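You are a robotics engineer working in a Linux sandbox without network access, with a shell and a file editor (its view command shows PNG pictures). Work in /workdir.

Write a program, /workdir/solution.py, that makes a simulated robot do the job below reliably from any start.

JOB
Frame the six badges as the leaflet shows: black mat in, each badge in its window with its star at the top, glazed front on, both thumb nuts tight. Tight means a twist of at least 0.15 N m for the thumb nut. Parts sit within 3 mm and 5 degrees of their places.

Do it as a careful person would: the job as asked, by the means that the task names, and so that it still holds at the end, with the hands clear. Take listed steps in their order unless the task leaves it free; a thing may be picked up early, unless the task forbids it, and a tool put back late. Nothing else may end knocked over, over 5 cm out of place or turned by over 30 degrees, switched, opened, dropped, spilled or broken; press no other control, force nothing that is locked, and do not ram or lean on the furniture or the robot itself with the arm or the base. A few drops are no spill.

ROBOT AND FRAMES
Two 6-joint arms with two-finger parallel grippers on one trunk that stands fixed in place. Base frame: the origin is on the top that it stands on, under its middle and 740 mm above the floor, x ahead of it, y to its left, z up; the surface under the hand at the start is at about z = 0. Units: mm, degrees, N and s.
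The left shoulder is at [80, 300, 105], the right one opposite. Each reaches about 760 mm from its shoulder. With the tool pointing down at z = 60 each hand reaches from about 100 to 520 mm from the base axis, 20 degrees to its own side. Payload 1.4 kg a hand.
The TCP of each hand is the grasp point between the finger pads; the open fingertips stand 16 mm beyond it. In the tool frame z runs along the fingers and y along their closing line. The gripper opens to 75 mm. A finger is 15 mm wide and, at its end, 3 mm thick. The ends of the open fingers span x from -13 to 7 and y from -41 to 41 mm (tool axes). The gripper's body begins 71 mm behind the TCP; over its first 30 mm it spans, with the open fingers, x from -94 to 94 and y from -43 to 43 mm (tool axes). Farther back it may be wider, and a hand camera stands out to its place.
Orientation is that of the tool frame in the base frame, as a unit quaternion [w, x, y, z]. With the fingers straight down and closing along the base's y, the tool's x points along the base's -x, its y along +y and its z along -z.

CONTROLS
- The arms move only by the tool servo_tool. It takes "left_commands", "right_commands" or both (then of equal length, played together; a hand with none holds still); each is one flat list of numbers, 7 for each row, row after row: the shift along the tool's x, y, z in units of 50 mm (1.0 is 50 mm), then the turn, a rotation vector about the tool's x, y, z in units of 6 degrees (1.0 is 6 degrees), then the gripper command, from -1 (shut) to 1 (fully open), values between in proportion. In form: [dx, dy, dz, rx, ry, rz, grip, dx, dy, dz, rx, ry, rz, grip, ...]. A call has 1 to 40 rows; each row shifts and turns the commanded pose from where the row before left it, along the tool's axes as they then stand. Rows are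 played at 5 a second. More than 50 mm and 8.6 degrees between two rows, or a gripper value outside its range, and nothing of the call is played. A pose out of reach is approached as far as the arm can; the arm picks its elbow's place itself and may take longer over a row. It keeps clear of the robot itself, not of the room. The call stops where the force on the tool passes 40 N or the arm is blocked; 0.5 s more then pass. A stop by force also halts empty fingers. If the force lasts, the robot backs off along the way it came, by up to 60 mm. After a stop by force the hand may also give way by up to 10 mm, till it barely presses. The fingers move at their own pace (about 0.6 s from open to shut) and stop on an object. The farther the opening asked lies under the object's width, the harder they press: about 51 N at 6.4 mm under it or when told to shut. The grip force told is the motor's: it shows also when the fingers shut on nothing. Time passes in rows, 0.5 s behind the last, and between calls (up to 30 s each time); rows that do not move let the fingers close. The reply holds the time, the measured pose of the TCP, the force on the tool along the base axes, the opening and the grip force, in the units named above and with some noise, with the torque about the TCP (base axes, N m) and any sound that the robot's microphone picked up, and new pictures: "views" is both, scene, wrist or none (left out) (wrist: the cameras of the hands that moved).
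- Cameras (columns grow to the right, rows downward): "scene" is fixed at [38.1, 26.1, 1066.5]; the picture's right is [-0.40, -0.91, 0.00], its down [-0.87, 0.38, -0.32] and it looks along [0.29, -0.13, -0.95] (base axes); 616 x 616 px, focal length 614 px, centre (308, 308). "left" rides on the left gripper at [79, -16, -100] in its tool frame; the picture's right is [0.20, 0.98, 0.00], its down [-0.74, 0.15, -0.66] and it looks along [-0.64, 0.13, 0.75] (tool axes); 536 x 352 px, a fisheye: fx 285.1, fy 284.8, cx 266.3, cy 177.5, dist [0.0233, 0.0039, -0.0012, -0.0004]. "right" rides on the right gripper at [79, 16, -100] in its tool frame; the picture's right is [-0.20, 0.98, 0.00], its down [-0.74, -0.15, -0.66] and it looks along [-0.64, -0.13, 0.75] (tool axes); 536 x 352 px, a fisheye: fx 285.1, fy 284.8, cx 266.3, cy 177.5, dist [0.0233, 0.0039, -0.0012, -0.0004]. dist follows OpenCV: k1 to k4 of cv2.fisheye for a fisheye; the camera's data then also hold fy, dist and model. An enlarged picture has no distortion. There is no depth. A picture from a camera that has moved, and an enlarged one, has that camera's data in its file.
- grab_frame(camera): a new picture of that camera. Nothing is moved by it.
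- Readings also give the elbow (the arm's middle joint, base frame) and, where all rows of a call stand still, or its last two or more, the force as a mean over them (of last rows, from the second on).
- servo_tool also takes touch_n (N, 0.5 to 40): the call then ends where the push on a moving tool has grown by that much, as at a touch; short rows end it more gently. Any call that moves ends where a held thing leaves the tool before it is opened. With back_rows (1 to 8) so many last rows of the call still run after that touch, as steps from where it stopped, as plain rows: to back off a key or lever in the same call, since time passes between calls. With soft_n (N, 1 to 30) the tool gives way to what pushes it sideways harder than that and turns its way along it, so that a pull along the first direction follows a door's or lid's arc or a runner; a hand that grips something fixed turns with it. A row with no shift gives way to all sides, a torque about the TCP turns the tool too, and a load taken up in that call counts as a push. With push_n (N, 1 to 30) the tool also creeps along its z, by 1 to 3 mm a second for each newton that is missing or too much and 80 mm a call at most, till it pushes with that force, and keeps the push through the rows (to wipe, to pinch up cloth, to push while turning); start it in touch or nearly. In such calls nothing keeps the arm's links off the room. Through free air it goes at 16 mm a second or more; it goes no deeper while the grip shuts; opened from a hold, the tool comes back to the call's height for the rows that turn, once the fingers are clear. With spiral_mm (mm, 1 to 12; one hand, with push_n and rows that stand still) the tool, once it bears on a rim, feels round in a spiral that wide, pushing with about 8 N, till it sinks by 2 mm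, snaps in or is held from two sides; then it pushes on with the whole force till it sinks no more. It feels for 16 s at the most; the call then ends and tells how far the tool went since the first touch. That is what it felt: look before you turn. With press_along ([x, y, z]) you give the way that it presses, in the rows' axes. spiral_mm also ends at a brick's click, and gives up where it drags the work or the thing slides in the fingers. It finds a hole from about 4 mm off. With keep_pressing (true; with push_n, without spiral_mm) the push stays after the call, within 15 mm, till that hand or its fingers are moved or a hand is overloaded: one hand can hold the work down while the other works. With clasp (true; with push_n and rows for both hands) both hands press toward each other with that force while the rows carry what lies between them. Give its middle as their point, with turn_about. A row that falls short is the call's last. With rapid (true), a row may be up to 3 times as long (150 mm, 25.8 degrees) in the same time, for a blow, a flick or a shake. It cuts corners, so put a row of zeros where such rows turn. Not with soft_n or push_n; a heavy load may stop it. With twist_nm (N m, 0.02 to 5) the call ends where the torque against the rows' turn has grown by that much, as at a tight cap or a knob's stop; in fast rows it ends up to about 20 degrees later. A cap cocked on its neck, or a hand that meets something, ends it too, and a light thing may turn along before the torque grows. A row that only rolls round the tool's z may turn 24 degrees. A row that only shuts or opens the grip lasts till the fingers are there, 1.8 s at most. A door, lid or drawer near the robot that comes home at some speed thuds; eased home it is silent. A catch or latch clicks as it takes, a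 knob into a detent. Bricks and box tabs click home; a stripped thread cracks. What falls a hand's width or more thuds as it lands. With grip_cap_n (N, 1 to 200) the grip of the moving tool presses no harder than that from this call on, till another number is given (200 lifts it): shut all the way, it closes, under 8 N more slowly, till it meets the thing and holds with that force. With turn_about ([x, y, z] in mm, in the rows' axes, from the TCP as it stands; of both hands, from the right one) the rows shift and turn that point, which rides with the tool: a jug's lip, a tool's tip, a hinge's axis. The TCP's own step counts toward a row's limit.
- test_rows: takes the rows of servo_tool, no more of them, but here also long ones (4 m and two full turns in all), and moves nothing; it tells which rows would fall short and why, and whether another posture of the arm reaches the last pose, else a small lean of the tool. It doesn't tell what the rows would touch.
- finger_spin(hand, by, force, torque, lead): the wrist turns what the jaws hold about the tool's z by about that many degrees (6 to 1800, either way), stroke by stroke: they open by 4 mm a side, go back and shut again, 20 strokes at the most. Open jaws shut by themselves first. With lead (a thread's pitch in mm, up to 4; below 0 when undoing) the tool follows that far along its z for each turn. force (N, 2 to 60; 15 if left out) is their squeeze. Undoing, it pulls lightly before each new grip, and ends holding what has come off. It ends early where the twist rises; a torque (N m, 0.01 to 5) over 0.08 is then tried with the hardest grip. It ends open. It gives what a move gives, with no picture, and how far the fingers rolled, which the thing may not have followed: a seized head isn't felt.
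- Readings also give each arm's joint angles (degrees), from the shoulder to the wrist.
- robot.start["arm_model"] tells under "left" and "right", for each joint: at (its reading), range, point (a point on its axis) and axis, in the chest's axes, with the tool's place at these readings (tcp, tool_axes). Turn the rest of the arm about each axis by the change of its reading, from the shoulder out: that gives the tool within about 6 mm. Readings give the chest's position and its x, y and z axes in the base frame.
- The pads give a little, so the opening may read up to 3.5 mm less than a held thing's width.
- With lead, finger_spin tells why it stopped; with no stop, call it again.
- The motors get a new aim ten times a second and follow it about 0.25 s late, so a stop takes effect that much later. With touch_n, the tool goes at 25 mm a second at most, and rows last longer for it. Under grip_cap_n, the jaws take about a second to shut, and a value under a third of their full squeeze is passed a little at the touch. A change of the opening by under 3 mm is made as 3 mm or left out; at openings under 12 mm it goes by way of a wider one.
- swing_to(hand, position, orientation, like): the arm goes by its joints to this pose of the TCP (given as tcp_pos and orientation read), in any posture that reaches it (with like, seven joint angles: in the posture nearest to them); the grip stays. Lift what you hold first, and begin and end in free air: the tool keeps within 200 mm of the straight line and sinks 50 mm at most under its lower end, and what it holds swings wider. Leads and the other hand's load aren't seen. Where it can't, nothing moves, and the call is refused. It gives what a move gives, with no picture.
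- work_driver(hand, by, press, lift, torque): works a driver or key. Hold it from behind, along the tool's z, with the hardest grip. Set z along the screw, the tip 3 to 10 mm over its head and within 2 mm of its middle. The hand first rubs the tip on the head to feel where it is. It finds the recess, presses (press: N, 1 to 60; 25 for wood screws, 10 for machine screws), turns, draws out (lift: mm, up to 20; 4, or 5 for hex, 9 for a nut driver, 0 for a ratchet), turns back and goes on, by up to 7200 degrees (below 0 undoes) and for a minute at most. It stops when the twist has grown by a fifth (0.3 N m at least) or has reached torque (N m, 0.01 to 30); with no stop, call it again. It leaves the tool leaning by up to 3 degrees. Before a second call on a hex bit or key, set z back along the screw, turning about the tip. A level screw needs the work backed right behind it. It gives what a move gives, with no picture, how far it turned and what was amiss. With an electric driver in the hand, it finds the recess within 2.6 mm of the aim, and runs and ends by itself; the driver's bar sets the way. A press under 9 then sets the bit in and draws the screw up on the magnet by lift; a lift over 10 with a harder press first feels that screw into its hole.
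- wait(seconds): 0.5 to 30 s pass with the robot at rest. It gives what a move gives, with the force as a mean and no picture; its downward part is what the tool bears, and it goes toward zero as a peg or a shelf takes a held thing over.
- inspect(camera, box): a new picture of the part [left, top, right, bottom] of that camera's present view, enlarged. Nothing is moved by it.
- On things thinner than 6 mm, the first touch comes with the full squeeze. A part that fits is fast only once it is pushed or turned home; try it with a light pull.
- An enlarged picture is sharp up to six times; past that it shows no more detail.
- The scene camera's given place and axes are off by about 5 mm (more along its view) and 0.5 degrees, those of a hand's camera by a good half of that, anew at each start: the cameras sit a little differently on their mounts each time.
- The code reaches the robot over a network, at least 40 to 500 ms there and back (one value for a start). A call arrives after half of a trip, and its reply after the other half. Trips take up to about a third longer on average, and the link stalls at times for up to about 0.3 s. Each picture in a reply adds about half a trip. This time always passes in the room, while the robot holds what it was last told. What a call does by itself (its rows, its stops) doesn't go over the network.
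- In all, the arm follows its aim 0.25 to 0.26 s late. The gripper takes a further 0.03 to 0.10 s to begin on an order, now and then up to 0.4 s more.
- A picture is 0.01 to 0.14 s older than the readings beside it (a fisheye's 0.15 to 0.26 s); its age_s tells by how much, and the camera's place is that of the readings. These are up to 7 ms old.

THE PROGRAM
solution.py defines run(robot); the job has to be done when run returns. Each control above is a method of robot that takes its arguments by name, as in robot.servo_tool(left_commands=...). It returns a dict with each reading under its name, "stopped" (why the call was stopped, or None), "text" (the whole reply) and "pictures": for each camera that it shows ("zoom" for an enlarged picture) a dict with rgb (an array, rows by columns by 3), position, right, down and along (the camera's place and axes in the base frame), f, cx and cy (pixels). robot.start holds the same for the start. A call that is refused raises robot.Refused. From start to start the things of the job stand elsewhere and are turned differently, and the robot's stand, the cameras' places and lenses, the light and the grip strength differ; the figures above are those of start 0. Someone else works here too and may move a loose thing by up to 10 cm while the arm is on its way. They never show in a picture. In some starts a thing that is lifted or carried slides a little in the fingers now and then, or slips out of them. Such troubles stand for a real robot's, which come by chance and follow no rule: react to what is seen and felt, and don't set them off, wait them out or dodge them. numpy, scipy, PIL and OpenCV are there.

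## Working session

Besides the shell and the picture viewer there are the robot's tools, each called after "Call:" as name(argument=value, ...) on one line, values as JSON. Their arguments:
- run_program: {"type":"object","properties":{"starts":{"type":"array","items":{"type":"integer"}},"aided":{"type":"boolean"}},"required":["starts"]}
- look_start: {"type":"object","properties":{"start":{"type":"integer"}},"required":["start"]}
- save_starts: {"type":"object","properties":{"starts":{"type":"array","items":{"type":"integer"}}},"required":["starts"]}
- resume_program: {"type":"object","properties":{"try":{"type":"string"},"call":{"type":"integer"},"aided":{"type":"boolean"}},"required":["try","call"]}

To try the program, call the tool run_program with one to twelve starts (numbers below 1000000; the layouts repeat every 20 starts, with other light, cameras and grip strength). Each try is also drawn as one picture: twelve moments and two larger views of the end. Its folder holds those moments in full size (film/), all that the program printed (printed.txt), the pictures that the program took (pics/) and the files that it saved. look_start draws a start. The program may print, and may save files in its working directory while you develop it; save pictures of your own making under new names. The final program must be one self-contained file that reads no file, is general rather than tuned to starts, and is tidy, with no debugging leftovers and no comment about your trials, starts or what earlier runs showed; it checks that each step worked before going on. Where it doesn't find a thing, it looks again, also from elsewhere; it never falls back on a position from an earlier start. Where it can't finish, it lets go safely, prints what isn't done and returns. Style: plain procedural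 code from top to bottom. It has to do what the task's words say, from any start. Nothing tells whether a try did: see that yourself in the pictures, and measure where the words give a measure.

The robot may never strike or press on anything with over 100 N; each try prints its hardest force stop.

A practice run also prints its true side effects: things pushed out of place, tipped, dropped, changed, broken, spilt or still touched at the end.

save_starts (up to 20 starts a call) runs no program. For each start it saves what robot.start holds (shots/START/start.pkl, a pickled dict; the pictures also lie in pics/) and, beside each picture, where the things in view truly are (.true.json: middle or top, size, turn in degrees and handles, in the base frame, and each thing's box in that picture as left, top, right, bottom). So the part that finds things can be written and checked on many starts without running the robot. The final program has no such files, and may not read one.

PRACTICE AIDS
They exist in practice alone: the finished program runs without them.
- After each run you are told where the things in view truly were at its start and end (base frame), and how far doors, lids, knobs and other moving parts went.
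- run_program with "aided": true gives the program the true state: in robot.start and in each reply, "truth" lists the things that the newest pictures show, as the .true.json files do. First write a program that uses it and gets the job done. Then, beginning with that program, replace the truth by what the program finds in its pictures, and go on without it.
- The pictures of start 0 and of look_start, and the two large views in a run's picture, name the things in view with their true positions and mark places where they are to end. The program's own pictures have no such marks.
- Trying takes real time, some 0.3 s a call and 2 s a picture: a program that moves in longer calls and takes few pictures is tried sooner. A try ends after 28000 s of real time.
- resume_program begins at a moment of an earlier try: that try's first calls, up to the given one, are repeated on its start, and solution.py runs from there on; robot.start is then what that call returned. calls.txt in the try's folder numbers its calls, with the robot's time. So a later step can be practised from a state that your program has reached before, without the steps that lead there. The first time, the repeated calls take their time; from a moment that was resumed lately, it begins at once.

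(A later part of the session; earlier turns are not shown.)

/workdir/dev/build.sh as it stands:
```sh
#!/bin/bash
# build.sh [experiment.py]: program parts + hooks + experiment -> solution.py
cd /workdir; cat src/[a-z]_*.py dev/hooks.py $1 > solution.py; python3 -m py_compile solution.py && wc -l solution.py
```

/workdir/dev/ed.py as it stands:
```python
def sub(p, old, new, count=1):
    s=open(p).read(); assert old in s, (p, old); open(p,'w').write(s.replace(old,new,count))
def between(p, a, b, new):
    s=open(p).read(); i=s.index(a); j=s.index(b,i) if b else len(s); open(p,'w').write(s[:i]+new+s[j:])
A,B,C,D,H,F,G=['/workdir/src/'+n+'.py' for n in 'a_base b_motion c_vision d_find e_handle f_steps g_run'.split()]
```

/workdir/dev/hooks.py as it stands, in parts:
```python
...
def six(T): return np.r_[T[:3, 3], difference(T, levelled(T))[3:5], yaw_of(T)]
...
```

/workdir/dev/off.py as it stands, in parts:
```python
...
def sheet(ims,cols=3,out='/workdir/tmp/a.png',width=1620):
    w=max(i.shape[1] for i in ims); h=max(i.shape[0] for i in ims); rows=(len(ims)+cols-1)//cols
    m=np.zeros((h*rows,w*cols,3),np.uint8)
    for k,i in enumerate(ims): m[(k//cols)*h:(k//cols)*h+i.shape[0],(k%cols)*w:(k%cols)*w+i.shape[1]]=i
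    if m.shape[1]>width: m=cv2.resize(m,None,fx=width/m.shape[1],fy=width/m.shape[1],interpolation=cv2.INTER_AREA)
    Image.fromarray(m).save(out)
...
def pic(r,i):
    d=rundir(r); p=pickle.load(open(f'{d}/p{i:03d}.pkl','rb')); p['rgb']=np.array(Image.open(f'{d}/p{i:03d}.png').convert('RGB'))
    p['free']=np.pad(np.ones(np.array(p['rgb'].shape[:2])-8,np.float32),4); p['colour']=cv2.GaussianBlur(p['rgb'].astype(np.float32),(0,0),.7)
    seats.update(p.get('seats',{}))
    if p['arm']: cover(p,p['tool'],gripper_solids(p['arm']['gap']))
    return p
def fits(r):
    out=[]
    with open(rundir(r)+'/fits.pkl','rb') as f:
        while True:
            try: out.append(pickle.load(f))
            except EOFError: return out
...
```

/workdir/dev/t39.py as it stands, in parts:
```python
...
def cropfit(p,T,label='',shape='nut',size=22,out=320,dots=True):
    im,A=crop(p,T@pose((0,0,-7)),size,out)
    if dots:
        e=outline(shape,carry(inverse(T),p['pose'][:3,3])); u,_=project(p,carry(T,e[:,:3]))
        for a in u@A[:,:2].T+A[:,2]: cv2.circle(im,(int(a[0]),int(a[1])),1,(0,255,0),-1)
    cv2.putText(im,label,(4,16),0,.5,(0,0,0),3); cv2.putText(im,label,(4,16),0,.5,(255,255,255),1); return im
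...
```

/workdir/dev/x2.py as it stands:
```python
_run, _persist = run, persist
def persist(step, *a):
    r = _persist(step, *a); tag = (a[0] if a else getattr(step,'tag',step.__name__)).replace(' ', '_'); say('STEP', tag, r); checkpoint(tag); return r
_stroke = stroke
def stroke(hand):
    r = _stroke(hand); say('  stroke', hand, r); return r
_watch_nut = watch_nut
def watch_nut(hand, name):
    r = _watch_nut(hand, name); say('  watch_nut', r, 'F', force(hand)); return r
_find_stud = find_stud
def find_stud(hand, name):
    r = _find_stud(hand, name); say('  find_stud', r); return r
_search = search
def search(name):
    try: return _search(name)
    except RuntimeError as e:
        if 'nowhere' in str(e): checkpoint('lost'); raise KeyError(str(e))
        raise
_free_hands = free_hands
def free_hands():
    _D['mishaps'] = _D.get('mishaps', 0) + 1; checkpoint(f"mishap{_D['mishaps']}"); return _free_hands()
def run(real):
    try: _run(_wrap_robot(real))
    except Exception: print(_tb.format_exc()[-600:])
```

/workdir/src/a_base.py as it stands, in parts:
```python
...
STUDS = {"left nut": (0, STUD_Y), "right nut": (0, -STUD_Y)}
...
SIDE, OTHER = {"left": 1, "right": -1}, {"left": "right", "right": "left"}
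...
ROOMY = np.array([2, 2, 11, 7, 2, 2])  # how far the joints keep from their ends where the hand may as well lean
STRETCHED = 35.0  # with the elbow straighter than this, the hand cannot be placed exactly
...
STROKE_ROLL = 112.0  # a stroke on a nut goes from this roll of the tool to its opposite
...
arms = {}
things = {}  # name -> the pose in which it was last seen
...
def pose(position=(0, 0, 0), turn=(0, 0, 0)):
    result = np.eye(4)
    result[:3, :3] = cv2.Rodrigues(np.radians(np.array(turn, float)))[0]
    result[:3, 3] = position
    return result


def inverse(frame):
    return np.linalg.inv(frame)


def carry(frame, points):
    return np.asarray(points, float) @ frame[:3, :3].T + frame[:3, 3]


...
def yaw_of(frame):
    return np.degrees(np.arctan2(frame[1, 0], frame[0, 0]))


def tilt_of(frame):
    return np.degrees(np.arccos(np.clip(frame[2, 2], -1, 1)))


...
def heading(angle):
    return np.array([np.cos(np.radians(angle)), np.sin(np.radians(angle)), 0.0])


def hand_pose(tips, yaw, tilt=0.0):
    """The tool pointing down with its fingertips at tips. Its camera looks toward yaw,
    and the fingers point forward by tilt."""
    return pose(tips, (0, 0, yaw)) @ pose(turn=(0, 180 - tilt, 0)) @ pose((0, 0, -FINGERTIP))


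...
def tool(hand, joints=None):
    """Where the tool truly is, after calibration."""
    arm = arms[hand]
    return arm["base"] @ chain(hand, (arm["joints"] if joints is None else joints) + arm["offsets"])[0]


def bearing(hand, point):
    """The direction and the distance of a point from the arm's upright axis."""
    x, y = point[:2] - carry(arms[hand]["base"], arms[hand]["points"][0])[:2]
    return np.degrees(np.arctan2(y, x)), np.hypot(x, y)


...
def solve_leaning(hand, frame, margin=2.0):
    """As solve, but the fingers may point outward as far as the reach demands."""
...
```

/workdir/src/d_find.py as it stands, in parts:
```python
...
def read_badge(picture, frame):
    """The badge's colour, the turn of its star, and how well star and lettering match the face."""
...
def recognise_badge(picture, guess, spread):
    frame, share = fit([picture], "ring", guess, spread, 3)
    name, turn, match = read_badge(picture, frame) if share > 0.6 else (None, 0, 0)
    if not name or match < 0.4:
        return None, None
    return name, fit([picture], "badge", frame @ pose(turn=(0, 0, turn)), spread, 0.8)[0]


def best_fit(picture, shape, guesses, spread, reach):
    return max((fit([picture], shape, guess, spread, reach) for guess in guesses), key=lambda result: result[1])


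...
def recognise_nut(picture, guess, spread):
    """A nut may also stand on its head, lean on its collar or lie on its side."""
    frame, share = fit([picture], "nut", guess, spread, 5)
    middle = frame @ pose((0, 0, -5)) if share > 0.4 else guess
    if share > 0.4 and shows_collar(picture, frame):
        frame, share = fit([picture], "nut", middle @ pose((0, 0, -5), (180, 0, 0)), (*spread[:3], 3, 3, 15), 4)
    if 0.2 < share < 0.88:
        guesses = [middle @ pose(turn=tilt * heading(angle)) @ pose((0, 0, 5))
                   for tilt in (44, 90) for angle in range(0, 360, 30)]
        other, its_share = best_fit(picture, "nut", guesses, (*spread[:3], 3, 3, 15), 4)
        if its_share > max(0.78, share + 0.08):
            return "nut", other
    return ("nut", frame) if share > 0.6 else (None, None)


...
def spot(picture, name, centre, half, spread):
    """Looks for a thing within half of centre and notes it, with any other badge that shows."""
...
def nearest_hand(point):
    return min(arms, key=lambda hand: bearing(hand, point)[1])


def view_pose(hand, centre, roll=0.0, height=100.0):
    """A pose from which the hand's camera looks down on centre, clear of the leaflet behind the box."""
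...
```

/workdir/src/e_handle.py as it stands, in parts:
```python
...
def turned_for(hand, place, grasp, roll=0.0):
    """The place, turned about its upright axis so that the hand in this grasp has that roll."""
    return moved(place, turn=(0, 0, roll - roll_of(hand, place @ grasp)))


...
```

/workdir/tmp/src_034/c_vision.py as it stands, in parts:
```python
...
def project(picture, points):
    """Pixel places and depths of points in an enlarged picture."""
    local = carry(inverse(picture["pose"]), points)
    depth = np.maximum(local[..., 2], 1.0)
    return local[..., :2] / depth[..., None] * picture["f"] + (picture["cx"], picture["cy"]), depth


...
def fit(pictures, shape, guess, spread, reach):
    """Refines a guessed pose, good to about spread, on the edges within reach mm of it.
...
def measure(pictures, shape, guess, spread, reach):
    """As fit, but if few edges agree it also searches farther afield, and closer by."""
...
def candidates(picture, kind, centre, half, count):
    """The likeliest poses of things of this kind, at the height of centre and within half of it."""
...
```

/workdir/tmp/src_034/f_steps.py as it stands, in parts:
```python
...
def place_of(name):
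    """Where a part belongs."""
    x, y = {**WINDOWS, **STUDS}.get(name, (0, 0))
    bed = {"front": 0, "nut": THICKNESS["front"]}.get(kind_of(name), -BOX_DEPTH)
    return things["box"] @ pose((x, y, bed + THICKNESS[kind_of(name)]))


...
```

View /workdir/tmp/a.png

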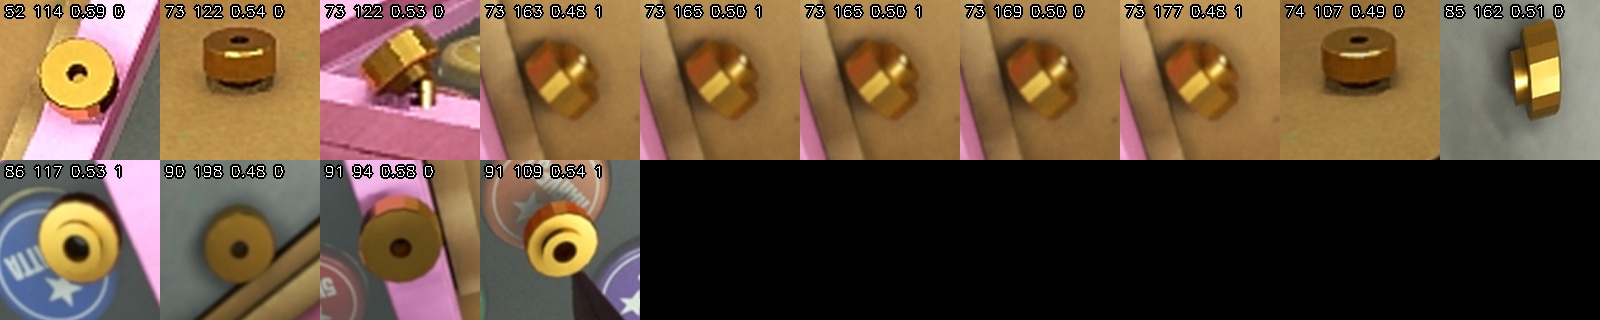

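```bash
cd /workdir/dev; python3 - <<'E'
from ed import *
sub(D,'return ("nut", frame) if share > 0.6 else','return ("nut", frame) if share > 0.55 else')
E
cd ..; grep -n -B3 -A60 "DROP orange" runs/034_start96/log.txt | grep -vE " gap | sink | settle " | cut -c1-170 | head -60
```

```text
195:[195  430s] DROP orange share 0.26 tilt 0 at [ 333.59 -149.03   85.8 ]
196-[195  430s] XX put_badge induced drop
197-[195  430s] == checkpoint mishap2 real 690
199-[198  434s] > search orange
201-[201  437s]   fit [47] orange [258.08 -77.88  19.19  -1.    -2.05   0.02] d [ 9.14 -9.36 -0.61 -1.   -2.05 -0.  ] q 0.12
202-[201  437s]   fit [47] orange [255.56 -78.89  24.37  -9.57  -0.16   0.11] d [  6.61 -10.36   4.58  -9.57  -0.15   0.09] q 0.20
203-[201  437s]   fit [47] orange [255.   -71.16  17.67  -3.03   4.9   -0.13] d [ 6.05 -2.64 -2.13 -3.04  4.9   0.  ] q 0.09
204-[201  437s]   fit [47] orange [ 257.34 -239.55   18.97    3.12   -0.34   -0.01] d [-0.6  -0.03 -0.82  3.12 -0.34  0.  ] q 0.24
205-[201  437s]   fit [47] orange [ 270.75 -240.83   20.27    0.99    6.21    0.05] d [12.81 -1.31  0.47  0.99  6.21 -0.  ] q 0.22
206-[201  437s]   fit [47] orange [ 256.67 -239.3    20.21   -0.72    0.84   -0.  ] d [-1.27  0.22  0.42 -0.72  0.84  0.  ] q 0.25
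207-[201  437s]   fit [47] orange [ 257.52 -239.78   19.06    3.19    0.32   -0.01] d [ 0.17 -0.23  0.08  0.07  0.65  0.  ] q 0.24
208-[201  437s]   fit [47] orange [ 269.43 -238.28   25.65   29.93   -2.2     0.09] d [11.49  1.24  0.86 -5.07 -2.31 -0.01] q 0.18
209-[201  437s]   fit [47] orange [ 267.48 -239.3    24.58   24.42   18.3     5.63] d [ 9.53  0.22 -0.22  0.71 -7.8  -0.02] q 0.28
210-[201  437s]   fit [47] orange [ 261.64 -235.89   24.94   -1.45   37.37   -1.5 ] d [ 3.69  3.63  0.14 -2.01  2.35 -0.01] q 0.24
211-[201  437s]   fit [47] orange [ 257.24 -241.98   24.85  -23.83   26.22   -5.86] d [-0.71 -2.45  0.06 -0.38  0.21  0.  ] q 0.14
212-[201  437s]   fit [47] orange [ 265.25 -235.48   24.24  -35.89   -1.45    0.02] d [ 7.31  4.04 -0.56 -0.89 -1.48  0.01] q 0.12
213-[201  437s]   fit [47] orange [ 260.71 -236.73   25.26  -26.04  -28.95    7.22] d [ 2.76  2.79  0.46 -3.06 -2.48 -0.  ] q 0.16
214-[201  437s]   fit [47] orange [ 259.66 -239.26   25.92   -1.65  -35.63    1.52] d [ 1.72  0.27  1.13 -2.18 -0.61 -0.03] q 0.16
215-[201  437s]   fit [47] orange [ 260.96 -238.67   25.58   15.98  -25.32   -1.82] d [ 3.01  0.86  0.78 -8.51 -0.5   0.  ] q 0.15
216-[201  437s]   fit [47] orange [255.7  -77.4   24.99  -4.     2.22  -0.04] d [ 5.26 -7.38  1.99 -4.01  2.22  0.04] q 0.15
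217-[201  437s]   fit [47] orange [256.13 -81.93  29.5   -9.43  -0.41   0.17] d [  5.69 -11.91   6.5   -9.43  -0.39   0.14] q 0.23
218-[201  437s]   fit [47] orange [255.89 -80.99  23.99  -1.09  -3.47   0.09] d [  5.45 -10.96   0.99  -1.09  -3.47   0.05] q 0.23
219-[201  437s]   fit [47] orange [256.41 -82.26  30.75 -10.87   0.69   0.2 ] d [ 0.28 -0.33  1.25 -1.43  1.1   0.03] q 0.23
220-[201  437s]   fit [47] orange [255.36 -79.06  26.58  34.5   -1.23  -0.  ] d [ 4.91 -9.04 -1.42 -0.49 -1.27 -0.01] q 0.09
221-[201  437s]   fit [47] orange [257.22 -81.6   26.81  22.31  30.34   5.36] d [  6.78 -11.58  -1.19  -1.13   4.59   0.01] q 0.08
222-[201  437s]   fit [47] orange [256.28 -78.36  27.14  -0.17  44.45  -0.24] d [ 5.83 -8.33 -0.86 -0.27  9.44  0.  ] q 0.17
223-[201  437s]   fit [47] orange [255.99 -72.03  27.69 -30.67  24.52  -8.67] d [ 5.54 -2.01 -0.31 -7.85 -2.74  0.03] q 0.09
224-[201  437s]   fit [47] orange [255.62 -71.55  29.49 -36.41  -2.84   0.06] d [ 5.17 -1.52  1.49 -1.42 -2.9   0.02] q 0.27
225-[201  437s]   fit [47] orange [254.75 -75.81  32.   -30.76 -15.8    7.61] d [ 4.3  -5.79  4.   -7.41 11.22 -0.03] q 0.24
226-[201  437s]   fit [47] orange [246.58 -70.17  27.56   2.88 -42.93  -3.7 ] d [-3.86 -0.15 -0.44  4.37 -7.83  0.03] q 0.14
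227-[201  437s]   fit [47] orange [251.15 -73.39  27.97  23.49 -28.37  -5.85] d [ 0.7  -3.37 -0.03  0.12 -2.41 -0.01] q 0.12
228-[201  437s]   fit [47] orange [ 258.3  -239.4    21.54    8.23   -1.04   -0.07] d [ 0.36 -1.37 -1.46  8.23 -1.03  0.  ] q 0.27
229-[201  437s]   fit [47] orange [ 270.9  -240.71   21.11    2.3     6.92    0.14] d [12.95 -2.68 -1.89  2.31  6.92 -0.  ] q 0.22
230-[201  437s]   fit [47] orange [ 257.76 -237.23   22.94    0.24    0.3     0.  ] d [-0.19  0.8  -0.06  0.24  0.3   0.  ] q 0.19
231-[201  437s]   fit [47] orange [ 259.75 -239.32   21.19   11.23    0.39   -0.09] d [ 1.45  0.08 -0.35  3.    1.44  0.  ] q 0.21
232-[201  437s]   fit [47] orange [ 268.   -237.96   29.45   27.79    8.84   -0.53] d [10.05  0.06  1.45 -7.17  9.3   0.06] q 0.21
233-[201  437s]   fit [47] orange [ 267.69 -238.49   28.37   24.42   25.02    6.04] d [ 9.74 -0.47  0.37  0.97 -1.09 -0.01] q 0.27
234-[201  437s]   fit [47] orange [ 260.75 -236.34   28.43    0.43   35.81    0.4 ] d [ 2.81  1.68  0.43  0.57  0.81 -0.01] q 0.17
235-[201  437s]   fit [47] orange [ 258.34 -239.34   28.16  -22.88   25.12   -5.33] d [ 0.39 -1.32  0.16  0.73 -0.73 -0.  ] q 0.12
236-[201  437s]   fit [47] orange [ 264.55 -234.47   26.9   -38.4    -1.11    0.04] d [ 6.6   3.55 -1.1  -3.4  -1.12  0.01] q 0.16
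237-[201  437s]   fit [47] orange [ 260.26 -236.37   26.54  -27.42  -27.21    7.66] d [ 2.31  1.65 -1.46 -4.47 -0.51 -0.01] q 0.17
238-[201  437s]   fit [47] orange [ 258.76 -237.33   30.05   -4.18  -38.14    4.34] d [ 0.81  0.7   2.05 -5.78 -2.99 -0.01] q 0.16
239-[201  437s]   fit [47] orange [ 262.42 -238.72   28.62   18.53  -23.42   -3.21] d [ 4.47 -0.69  0.62 -5.64  1.79 -0.01] q 0.11
240-[201  437s]   fit [47] orange [253.98 -72.44  11.63  -5.11  -0.63   0.06] d [ 6.53 -8.41  0.63 -5.11 -0.63  0.04] q 0.21
241-[201  437s]   fit [47] orange [254.61 -75.53  16.85  -5.64   0.14   0.06] d [  7.16 -11.51   5.85  -5.64   0.15   0.07] q 0.21
242-[201  437s]   fit [47] orange [253.98 -72.19  11.15  -3.59   1.35  -0.05] d [ 6.54 -8.17  0.15 -3.59  1.35 -0.01] q 0.17
243-[201  437s]   fit [47] orange [254.05 -72.57  12.45  -6.61  -0.79   0.12] d [ 0.08 -0.14  0.82 -1.5  -0.15  0.04] q 0.21
244-[201  437s]   fit [47] orange [245.74 -60.86  15.99  35.18  -0.12  -0.  ] d [-1.71  3.17 -0.01  0.18 -0.12 -0.  ] q 0.08
245-[201  437s]   fit [47] orange [247.44 -69.7   16.64  23.94  25.37   5.84] d [-0.01 -5.68  0.64  0.46 -0.66 -0.  ] q 0.10
246-[201  437s]   fit [47] orange [255.48 -75.65  16.25   2.29  30.76   1.79] d [  8.04 -11.62   0.25   2.86  -4.28  -0.02] q 0.10
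247-[201  437s]   fit [47] orange [256.04 -70.7   15.99 -17.69  20.99  -2.9 ] d [ 8.59 -6.67 -0.01  6.58 -4.17 -0.01] q 0.12
248-[201  437s]   fit [47] orange [254.02 -64.92  18.22 -36.01  -4.12   0.09] d [ 6.58 -0.9   2.22 -1.03 -4.2   0.05] q 0.23
249-[201  437s]   fit [47] orange [251.81 -69.47  17.33 -24.99 -20.38   6.01] d [ 4.36 -5.44  1.33 -1.41  5.82  0.02] q 0.14
250-[201  437s]   fit [47] orange [246.85 -69.65  16.86   2.25 -36.97  -2.23] d [-0.59 -5.63  0.86  3.06 -1.92  0.01] q 0.10
251-[201  437s]   fit [47] orange [249.93 -66.38  16.31  23.91 -27.2   -5.97] d [ 2.48 -2.36  0.31  0.53 -1.17 -0.  ] q 0.15
252-[201  437s]   fit [47] orange [ 260.9  -241.1    10.8     1.19    0.76    0.  ] d [ 2.95  2.92 -0.2   1.19  0.76 -0.  ] q 0.17
253-[201  437s]   fit [47] orange [ 270.4  -241.13   17.13   -3.7     0.95   -0.04] d [12.45  2.89  6.13 -3.7   0.95 -0.01] q 0.22
254-[201  437s]   fit [47] orange [ 253.35 -245.53   11.11   -0.27    0.68   -0.  ] d [-4.59 -1.51  0.11 -0.27  0.68 -0.  ] q 0.24
255-[201  437s]   fit [47] orange [ 256.42 -243.19   11.11   -0.07    0.97    0.  ] d [ 3.07  2.34 -0.    0.2   0.29 -0.  ] q 0.15
```

```bash
cd /workdir/dev; cat > t45.py <<'E'
from t39 import *
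ims=[]; T=pose((315,-192,21))
for i in range(47,110):
    try: p=pic('034_96',i)
    except Exception: break
    u,d=project(p,T[:3,3][None])
    if (u>20).all() and (u<516).all() and d[0]>30: ims.append(cropfit(p,T,f"{i} {p['cam']}",size=80,out=320,dots=False))
print(len(ims)); sheet(ims[:10],5)
E
python3 t45.py
```

```text
11
```

View /workdir/tmp/a.png

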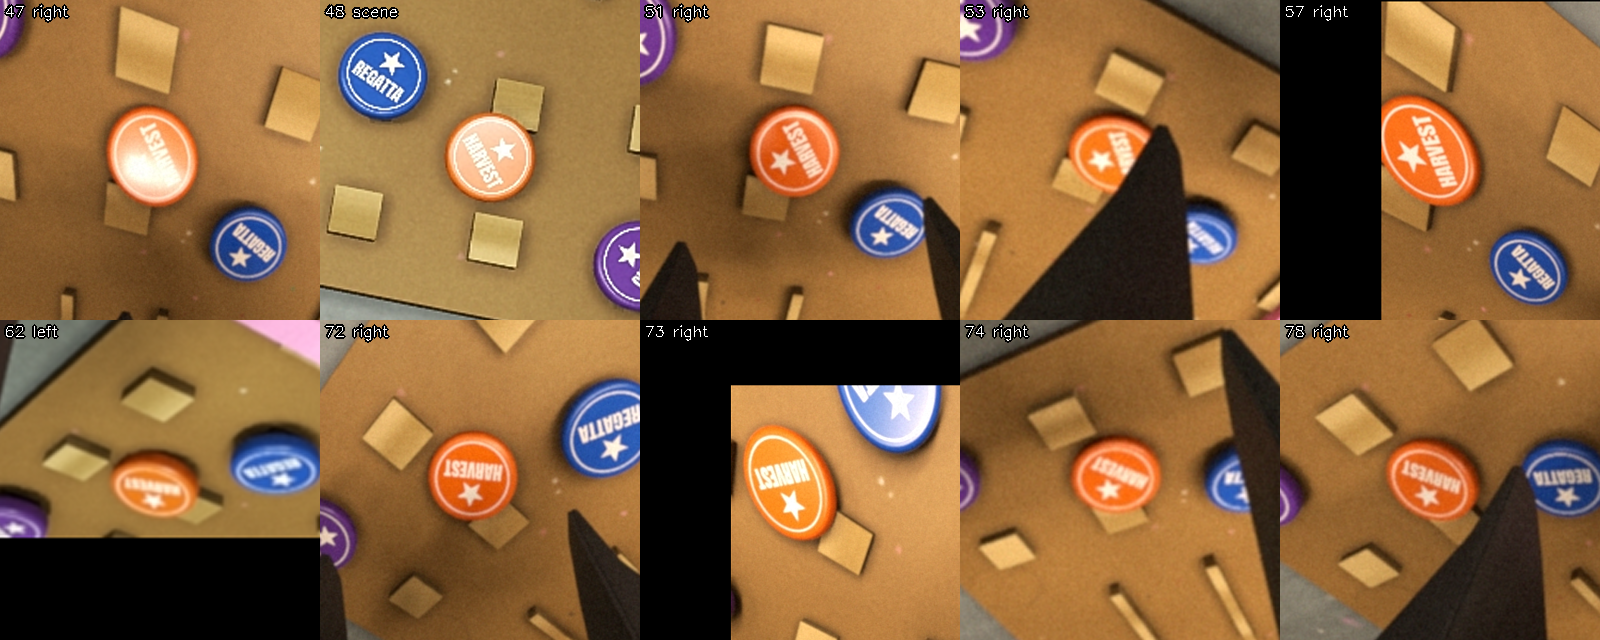

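```bash
cd /workdir/dev; cat > t46.py <<'E'
from t39 import *
sp=[20,20,6,1.5,1.5,6]
for i in (47,48,51,53,57,62,72,74,78):
    p=pic('034_96',i)
    for h in (24,):
        G=candidates(p,'badge',np.array([315,-192,h]),25,1)
        if not G: print(i,'no cand'); continue
        a,qa=fit([p],'ring',G[0],sp,3); b,qb=fit([p],'ring',G[0],(20,20,6,12,12,6),3); c,qc=fit([p],'ring',G[0],(20,20,6,12,12,6),6); e,qe=measure([p],'ring',G[0],(20,20,6,8,8,6),3)
        print(i,six(G[0])[:3],six(a),f'{qa:.2f}',read_badge(p,a),'|',six(b),f'{qb:.2f}',read_badge(p,b),'|',f'{qc:.2f} {qe:.2f}')
E
python3 t46.py; grep -E "spot|> search" ../runs/034_start96/log.txt | sed -n '/search orange/,$p' | tail -n +1 | head -24 | cut -c1-120
```

```text
47 [ 312.6 -194.4   24. ] [ 312.12 -194.27   30.66   -0.92   -0.51   -0.06] 0.57 ('orange', np.int64(309), np.float64(0.5114259558640245)) | [ 312.83 -194.33   27.67   -3.91   -5.48    0.18] 0.62 ('orange', np.int64(309), np.float64(0.4984824560476597)) | 0.62 0.57
48 [ 315.4 -195.1   24. ] [ 314.95 -195.05   25.59   -0.09   -0.59    0.  ] 0.45 ('orange', np.int64(309), np.float64(0.7689241783689432)) | [ 315.38 -195.44   23.6     1.48   -4.14   -0.06] 0.43 ('orange', np.int64(309), np.float64(0.7776523219689552)) | 0.43 0.44
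51 [ 308.4 -196.5   24. ] [ 309.   -196.46   22.46    0.21   -0.4    -0.  ] 0.53 ('orange', np.int64(312), np.float64(0.7677803223991341)) | [ 309.16 -196.46   22.1     2.49   -0.81   -0.01] 0.53 ('orange', np.int64(312), np.float64(0.7724041626159662)) | 0.54 0.54
53 [ 306.3 -195.8   24. ] [ 302.07 -195.54   27.95    0.02   -0.82   -0.  ] 0.45 ('orange', np.int64(315), np.float64(0.7253396063249273)) | [ 304.96 -195.48   24.72   -0.19   -2.99    0.01] 0.47 ('orange', np.int64(315), np.float64(0.740303775624971)) | 0.50 0.48
57 [ 312.6 -193.7   24. ] [ 314.08 -196.03   19.35    0.32   -4.71   -0.02] 0.70 ('orange', np.int64(312), np.float64(0.7756112958735683)) | [ 313.76 -195.86   19.92    2.09   -8.69   -0.16] 0.92 ('orange', np.int64(312), np.float64(0.782563316682536)) | 0.92 0.90
62 no cand
72 [ 308.4 -192.3   24. ] [ 309.71 -193.32   19.96    0.17   -0.72   -0.  ] 0.59 ('orange', np.int64(312), np.float64(0.765389397584508)) | [ 309.65 -193.41   20.54    2.1    -6.97   -0.13] 0.62 ('orange', np.int64(312), np.float64(0.7652445997712346)) | 0.62 0.60
74 [ 304.2 -191.6   24. ] [ 302.05 -190.98   26.07    0.23   -0.77   -0.  ] 0.44 ('orange', np.int64(309), np.float64(0.6986012669035928)) | [ 302.51 -191.23   25.52    5.02   -3.01   -0.13] 0.43 ('orange', np.int64(312), np.float64(0.7175540666315765)) | 0.44 0.46
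78 [ 310.5 -190.2   24. ] [ 312.27 -193.74   19.98    0.     -2.19    0.01] 0.50 ('orange', np.int64(309), np.float64(0.7525382948633971)) | [ 311.91 -193.07   20.81    1.34   -4.     -0.05] 0.53 ('orange', np.int64(309), np.float64(0.7550048375062178)) | 0.50 0.54
[198  434s] > search orange
[201  437s]   spot 47 orange False 
[203  445s]   spot 48 orange False 
[204  445s]   spot 49 orange False 
[205  445s]   spot 50 orange False 
[207  465s]   spot 51 orange False 
[209  470s]   spot 52 orange False 
[211  477s]   spot 53 orange False 
[213  482s]   spot 54 orange False 
[215  488s]   spot 55 orange False 
[217  493s]   spot 56 orange False 
[219  499s]   spot 57 orange False 
[221  504s]   spot 58 orange False 
[223  510s]   spot 59 orange False 
[227  522s]   spot 60 orange False 
[229  528s]   spot 61 orange False 
[231  534s]   spot 62 orange False 
[233  540s]   spot 63 orange False 
[235  544s]   spot 64 orange False 
[237  551s]   spot 65 orange False 
[239  557s]   spot 66 orange False 
[241  562s]   spot 67 orange False 
[243  566s]   spot 68 orange False 
[245  571s]   spot 69 orange False 
```

```bash
cd /workdir/dev; cat > t47.py <<'E'
from t39 import *
R=[]
for d in sorted(glob.glob('/workdir/runs/034_start*')+glob.glob('/workdir/runs/026_start*')):
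    P={}
    for f in fits(d):
        if f['shape']=='ring' and .25<f['q']<=.6 and f['T'][0,3]>40:
            i=f['ids'][0]
            if i not in P: P={i:pic(d,i)}
            p=P[i]; n,t,m=read_badge(p,f['T'])
            R.append((m,f['q'],n,cropfit(p,f['T']@pose((0,0,7)),f"{d[-2:]} {i} q{f['q']:.2f} m{m:.2f}",size=32,out=160,dots=False) if m>.35 else None))
print(len(R)); R=[r for r in R if r[2]]; R.sort(key=lambda r:-r[0]); print(np.histogram([r[0] for r in R],np.arange(0,1,.1))[0])
S=[r for r in R if r[3] is not None]; print(len(S)); sheet([r[3] for r in S[-50:]],10)
E
time python3 t47.py
```

```text
230
[  7   1   0   1   4  16  78 110   5]
214
real	0m19.753s
user	0m31.245s
sys	0m2.300s
```

View /workdir/tmp/a.png

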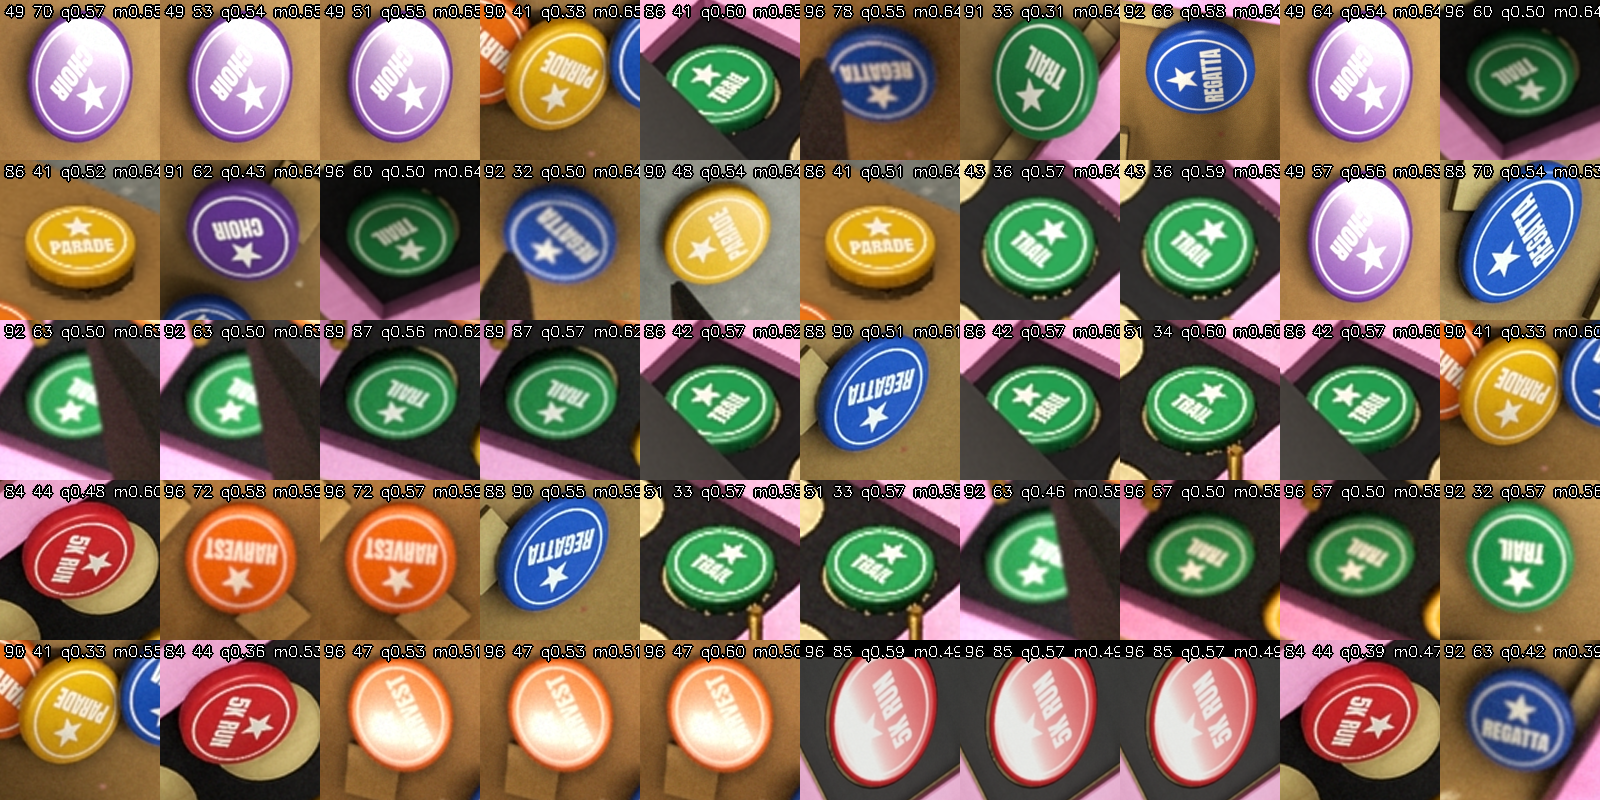

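```bash
cd /workdir/dev; python3 - <<'E'
from ed import *
between(D,'def recognise_badge(','def best_fit(','''def recognise_badge(picture, guess, spread):
    """From afar the thin ring shows poorly; star and lettering must then match the better."""
    frame, share = fit([picture], "ring", guess, spread, 3)
    if 0.25 < share < 0.7:
        leaning, its_share = fit([picture], "ring", frame, (*spread[:3], 12, 12, 1), 3)
        frame, share = (leaning, its_share) if its_share > share + 0.15 else (frame, share)
    name, turn, match = read_badge(picture, frame) if share > 0.4 else (None, 0, 0)
    if not name or match < max(0.4, 1.05 - share):
        return None, None
    return name, fit([picture], "badge", frame @ pose(turn=(0, 0, turn)), spread, 0.8)[0]


''')
E
cat > t48.py <<'E'
from t39 import *
sp=[20,20,6,1.5,1.5,6]
for i in (47,48,51,53,57,62,72,74,78):
    p=pic('034_96',i); things.clear(); things.update(p['things']); things.pop('orange',None)
    r=spot(p,'orange',np.array([333,-149,22.]),110,sp); print(i,r,six(things['orange']) if r else '')
E
python3 t48.py; cat t35.py | head -30
```

```text
47 True [ 311.97 -194.29   31.06   -1.4    -0.41  -57.67]
48 True [ 314.93 -195.14   25.66   -0.32   -1.13  -52.08]
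51 True [ 309.1  -196.36   22.2     0.44   -0.91  -46.98]
53 True [ 300.56 -195.62   29.27    0.06   -1.61  -47.17]
57 True [ 314.2  -196.22   19.04    0.4    -6.76  -49.  ]
62 False 
72 True [ 309.81 -193.39   19.68    0.21   -1.29  -48.62]
74 True [ 301.8  -190.9    26.27    0.71   -1.09  -47.88]
78 True [ 312.51 -194.19   19.44   -0.08   -3.14  -50.38]
# dropped badges: recognition in the pictures that follow the drop
from off import *
import re
from multiprocessing import Pool
cases=[]
for d in sorted(glob.glob('/workdir/runs/02[78]_start*')):
    L=open(d+'/log.txt').read().split('\n')
    for k,l in enumerate(L):
        m=re.search(r'TRUTH (\w+) souvenir badge \[(.*)\] yaw (\S+) tilt (\d+)',l)
        if not m or int(m[4])<8: continue
        ids=[]
        for l2 in L[k:]:
            if 'gap' in l2 and ' 0 -> ' in l2: break
            m2=re.search(r'spot (\d+)',l2)
            if m2: ids.append(int(m2[1]))
        for i in ids[:40]: cases.append((d,i,m[1],np.array(eval(m[2]),float),int(m[4])))
def go(c):
    d,i,name,t,tilt=c; p=pic(d,i); things.clear(); things.update(p['things']); things.pop(name,None)
    pts=around(t,24); u,dd=project(p,pts)
    if (sample(p['free'],u[None])[0]>.99).mean()<.8 or dd.min()<30: return None
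    ok=spot(p,name,t*(1,1,0)+(15,-10,22),100,[40,40,10,1,1,6] if p['cam']=='scene' else [20,20,6,1.5,1.5,6])
    return d[-11:],i,p['cam'],name,tilt,ok,(round(tilt_of(things[name])),np.linalg.norm(things[name][:2,3]-t[:2]).round()) if ok else ''
if __name__=='__main__':
    cv2.setNumThreads(1)
    R=[r for r in Pool(8).map(go,cases) if r]
    for r in R:
        if not r[5] or abs(r[6][0]-r[4])>8 or r[6][1]>25: print(*r)
    print(len(R),sum(r[5] for r in R))
```

```bash
cd /workdir/dev; cat > t49.py <<'E'
from off import *
import collections
res=collections.defaultdict(list)
for d in sorted(glob.glob('/workdir/runs/034_start*')+glob.glob('/workdir/runs/026_start*')):
    f=d+'/state_get_ready.pkl'
    if not os.path.exists(f): continue
    st=pickle.load(open(f,'rb')); arms.update(st['arms']); things.clear(); things.update(st['things'])
    for a in arms.values(): a['range'][2,0]=STRETCHED
    def lean(h,T,tag):
        try: j=solve_leaning(h,T,ROOMY); res[tag].append(round(tilt_of(inverse(tool(h,j))@T)))
        except RuntimeError: res[tag].append(99)
    c=things['box'][:3,3]
    for h in arms:
        lean(h,hand_pose((270,SIDE[h]*390,100),SIDE[h]*15),'park')
        for k,(back,roll,height) in enumerate(((0, 0, 110), (-10, 75, 85), (-20, -75, 110), (70, 20, 135), (-45, 0, 70),(20, 40, 120), (20, -40, 90), (0, -20, 130))):
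            lean(h,view_pose(h,c-heading(bearing(h,c)[0])*back,roll,height),f'cal{k}')
    lean('left',hand_pose(carry(things["box"], (-8, 62, 100)), yaw_of(things["box"]) - 90),'above')
    for n in STUDS:
        h=nearest_hand(place_of(n)[:3,3]); g=hand_pose((0,0,12),0); lean(h,turned_for(h,place_of(n),g,STROKE_ROLL)@g,n)
    for roll in (0,60):
      for y in range(-390,391,130):
        for x in (-30,100,-160):
            p=np.array([max(170,c[0]+x),c[1]+y,22]); h=nearest_hand(p); lean(h,view_pose(h,p,roll*SIDE[h]),'grid')
for k,v in res.items(): print(k,max(v),v if k!='grid' else np.percentile(v,[50,90,99]))
E
python3 t49.py
```

```text
park 0 [0, 0, 0, 0, 0, 0, 0, 0, 0, 0, 0, 0, 0, 0, 0, 0, 0, 0, 0, 0, 0, 0, 0, 0, 0, 0, 0, 0, 0, 0, 0, 0, 0, 0, 0, 0, 0, 0, 0, 0, 0, 0, 0, 0, 0, 0, 0, 0]
cal0 23 [10, 10, 0, 6, 2, 14, 1, 23, 3, 15, 0, 23, 5, 6, 2, 10, 2, 23, 2, 9, 2, 16, 1, 9, 3, 15, 0, 23, 5, 6, 5, 17, 3, 23, 10, 10, 3, 9, 2, 16, 1, 9, 3, 14, 6, 13, 4, 15]
cal1 13 [4, 4, 0, 0, 0, 6, 0, 13, 0, 6, 0, 12, 0, 0, 0, 4, 0, 12, 0, 2, 0, 8, 0, 3, 0, 6, 0, 13, 0, 0, 0, 9, 0, 12, 4, 3, 0, 2, 0, 8, 0, 3, 0, 5, 0, 4, 0, 7]
cal2 16 [8, 8, 0, 4, 1, 11, 0, 16, 2, 12, 0, 16, 4, 5, 1, 8, 2, 15, 1, 7, 1, 13, 0, 8, 2, 12, 0, 16, 4, 5, 4, 13, 2, 15, 9, 8, 2, 7, 1, 13, 0, 7, 2, 11, 5, 10, 3, 12]
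cal3 22 [8, 7, 0, 4, 1, 8, 3, 21, 3, 8, 0, 22, 3, 2, 3, 7, 5, 22, 4, 5, 1, 11, 2, 6, 3, 8, 0, 22, 3, 3, 4, 11, 5, 22, 8, 7, 4, 5, 1, 10, 2, 6, 2, 8, 5, 6, 3, 9]
cal4 18 [10, 12, 0, 5, 1, 18, 0, 18, 2, 18, 0, 18, 6, 10, 0, 13, 0, 18, 0, 13, 1, 18, 0, 13, 2, 18, 0, 18, 6, 10, 4, 18, 0, 18, 11, 12, 0, 13, 1, 17, 0, 13, 2, 18, 5, 17, 3, 18]
cal5 22 [8, 8, 0, 4, 1, 10, 1, 22, 3, 10, 0, 22, 4, 4, 2, 8, 3, 22, 2, 7, 1, 13, 1, 8, 3, 10, 0, 22, 4, 4, 4, 13, 3, 22, 9, 8, 2, 7, 1, 12, 1, 7, 2, 9, 5, 8, 3, 11]
cal6 18 [4, 4, 0, 0, 0, 5, 0, 18, 0, 6, 0, 18, 0, 0, 0, 3, 0, 18, 0, 2, 0, 8, 0, 3, 0, 6, 0, 18, 0, 0, 0, 9, 0, 18, 4, 3, 0, 2, 0, 8, 0, 3, 0, 5, 0, 4, 0, 6]
cal7 25 [13, 13, 3, 9, 5, 17, 5, 25, 7, 17, 2, 25, 8, 9, 5, 13, 6, 25, 6, 11, 5, 19, 4, 12, 7, 17, 2, 25, 8, 9, 8, 19, 6, 25, 13, 12, 6, 11, 5, 18, 4, 12, 6, 17, 9, 15, 7, 17]
above 7 [7, 0, 0, 1, 2, 0, 2, 1, 3, 2, 0, 1, 2, 0, 2, 3, 3, 7, 2, 0, 1, 1, 4, 2]
left nut 0 [0, 0, 0, 0, 0, 0, 0, 0, 0, 0, 0, 0, 0, 0, 0, 0, 0, 0, 0, 0, 0, 0, 0, 0]
right nut 0 [0, 0, 0, 0, 0, 0, 0, 0, 0, 0, 0, 0, 0, 0, 0, 0, 0, 0, 0, 0, 0, 0, 0, 0]
grid 21 [ 0.    7.   15.93]
```

```bash
cd /workdir; dev/build.sh dev/x2.py; python3 -m pyflakes solution.py | head; rm -rf tmp/src_035; cp -r src tmp/src_035
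```

```text
1696 solution.py
python3.13: No module named pyflakes
```

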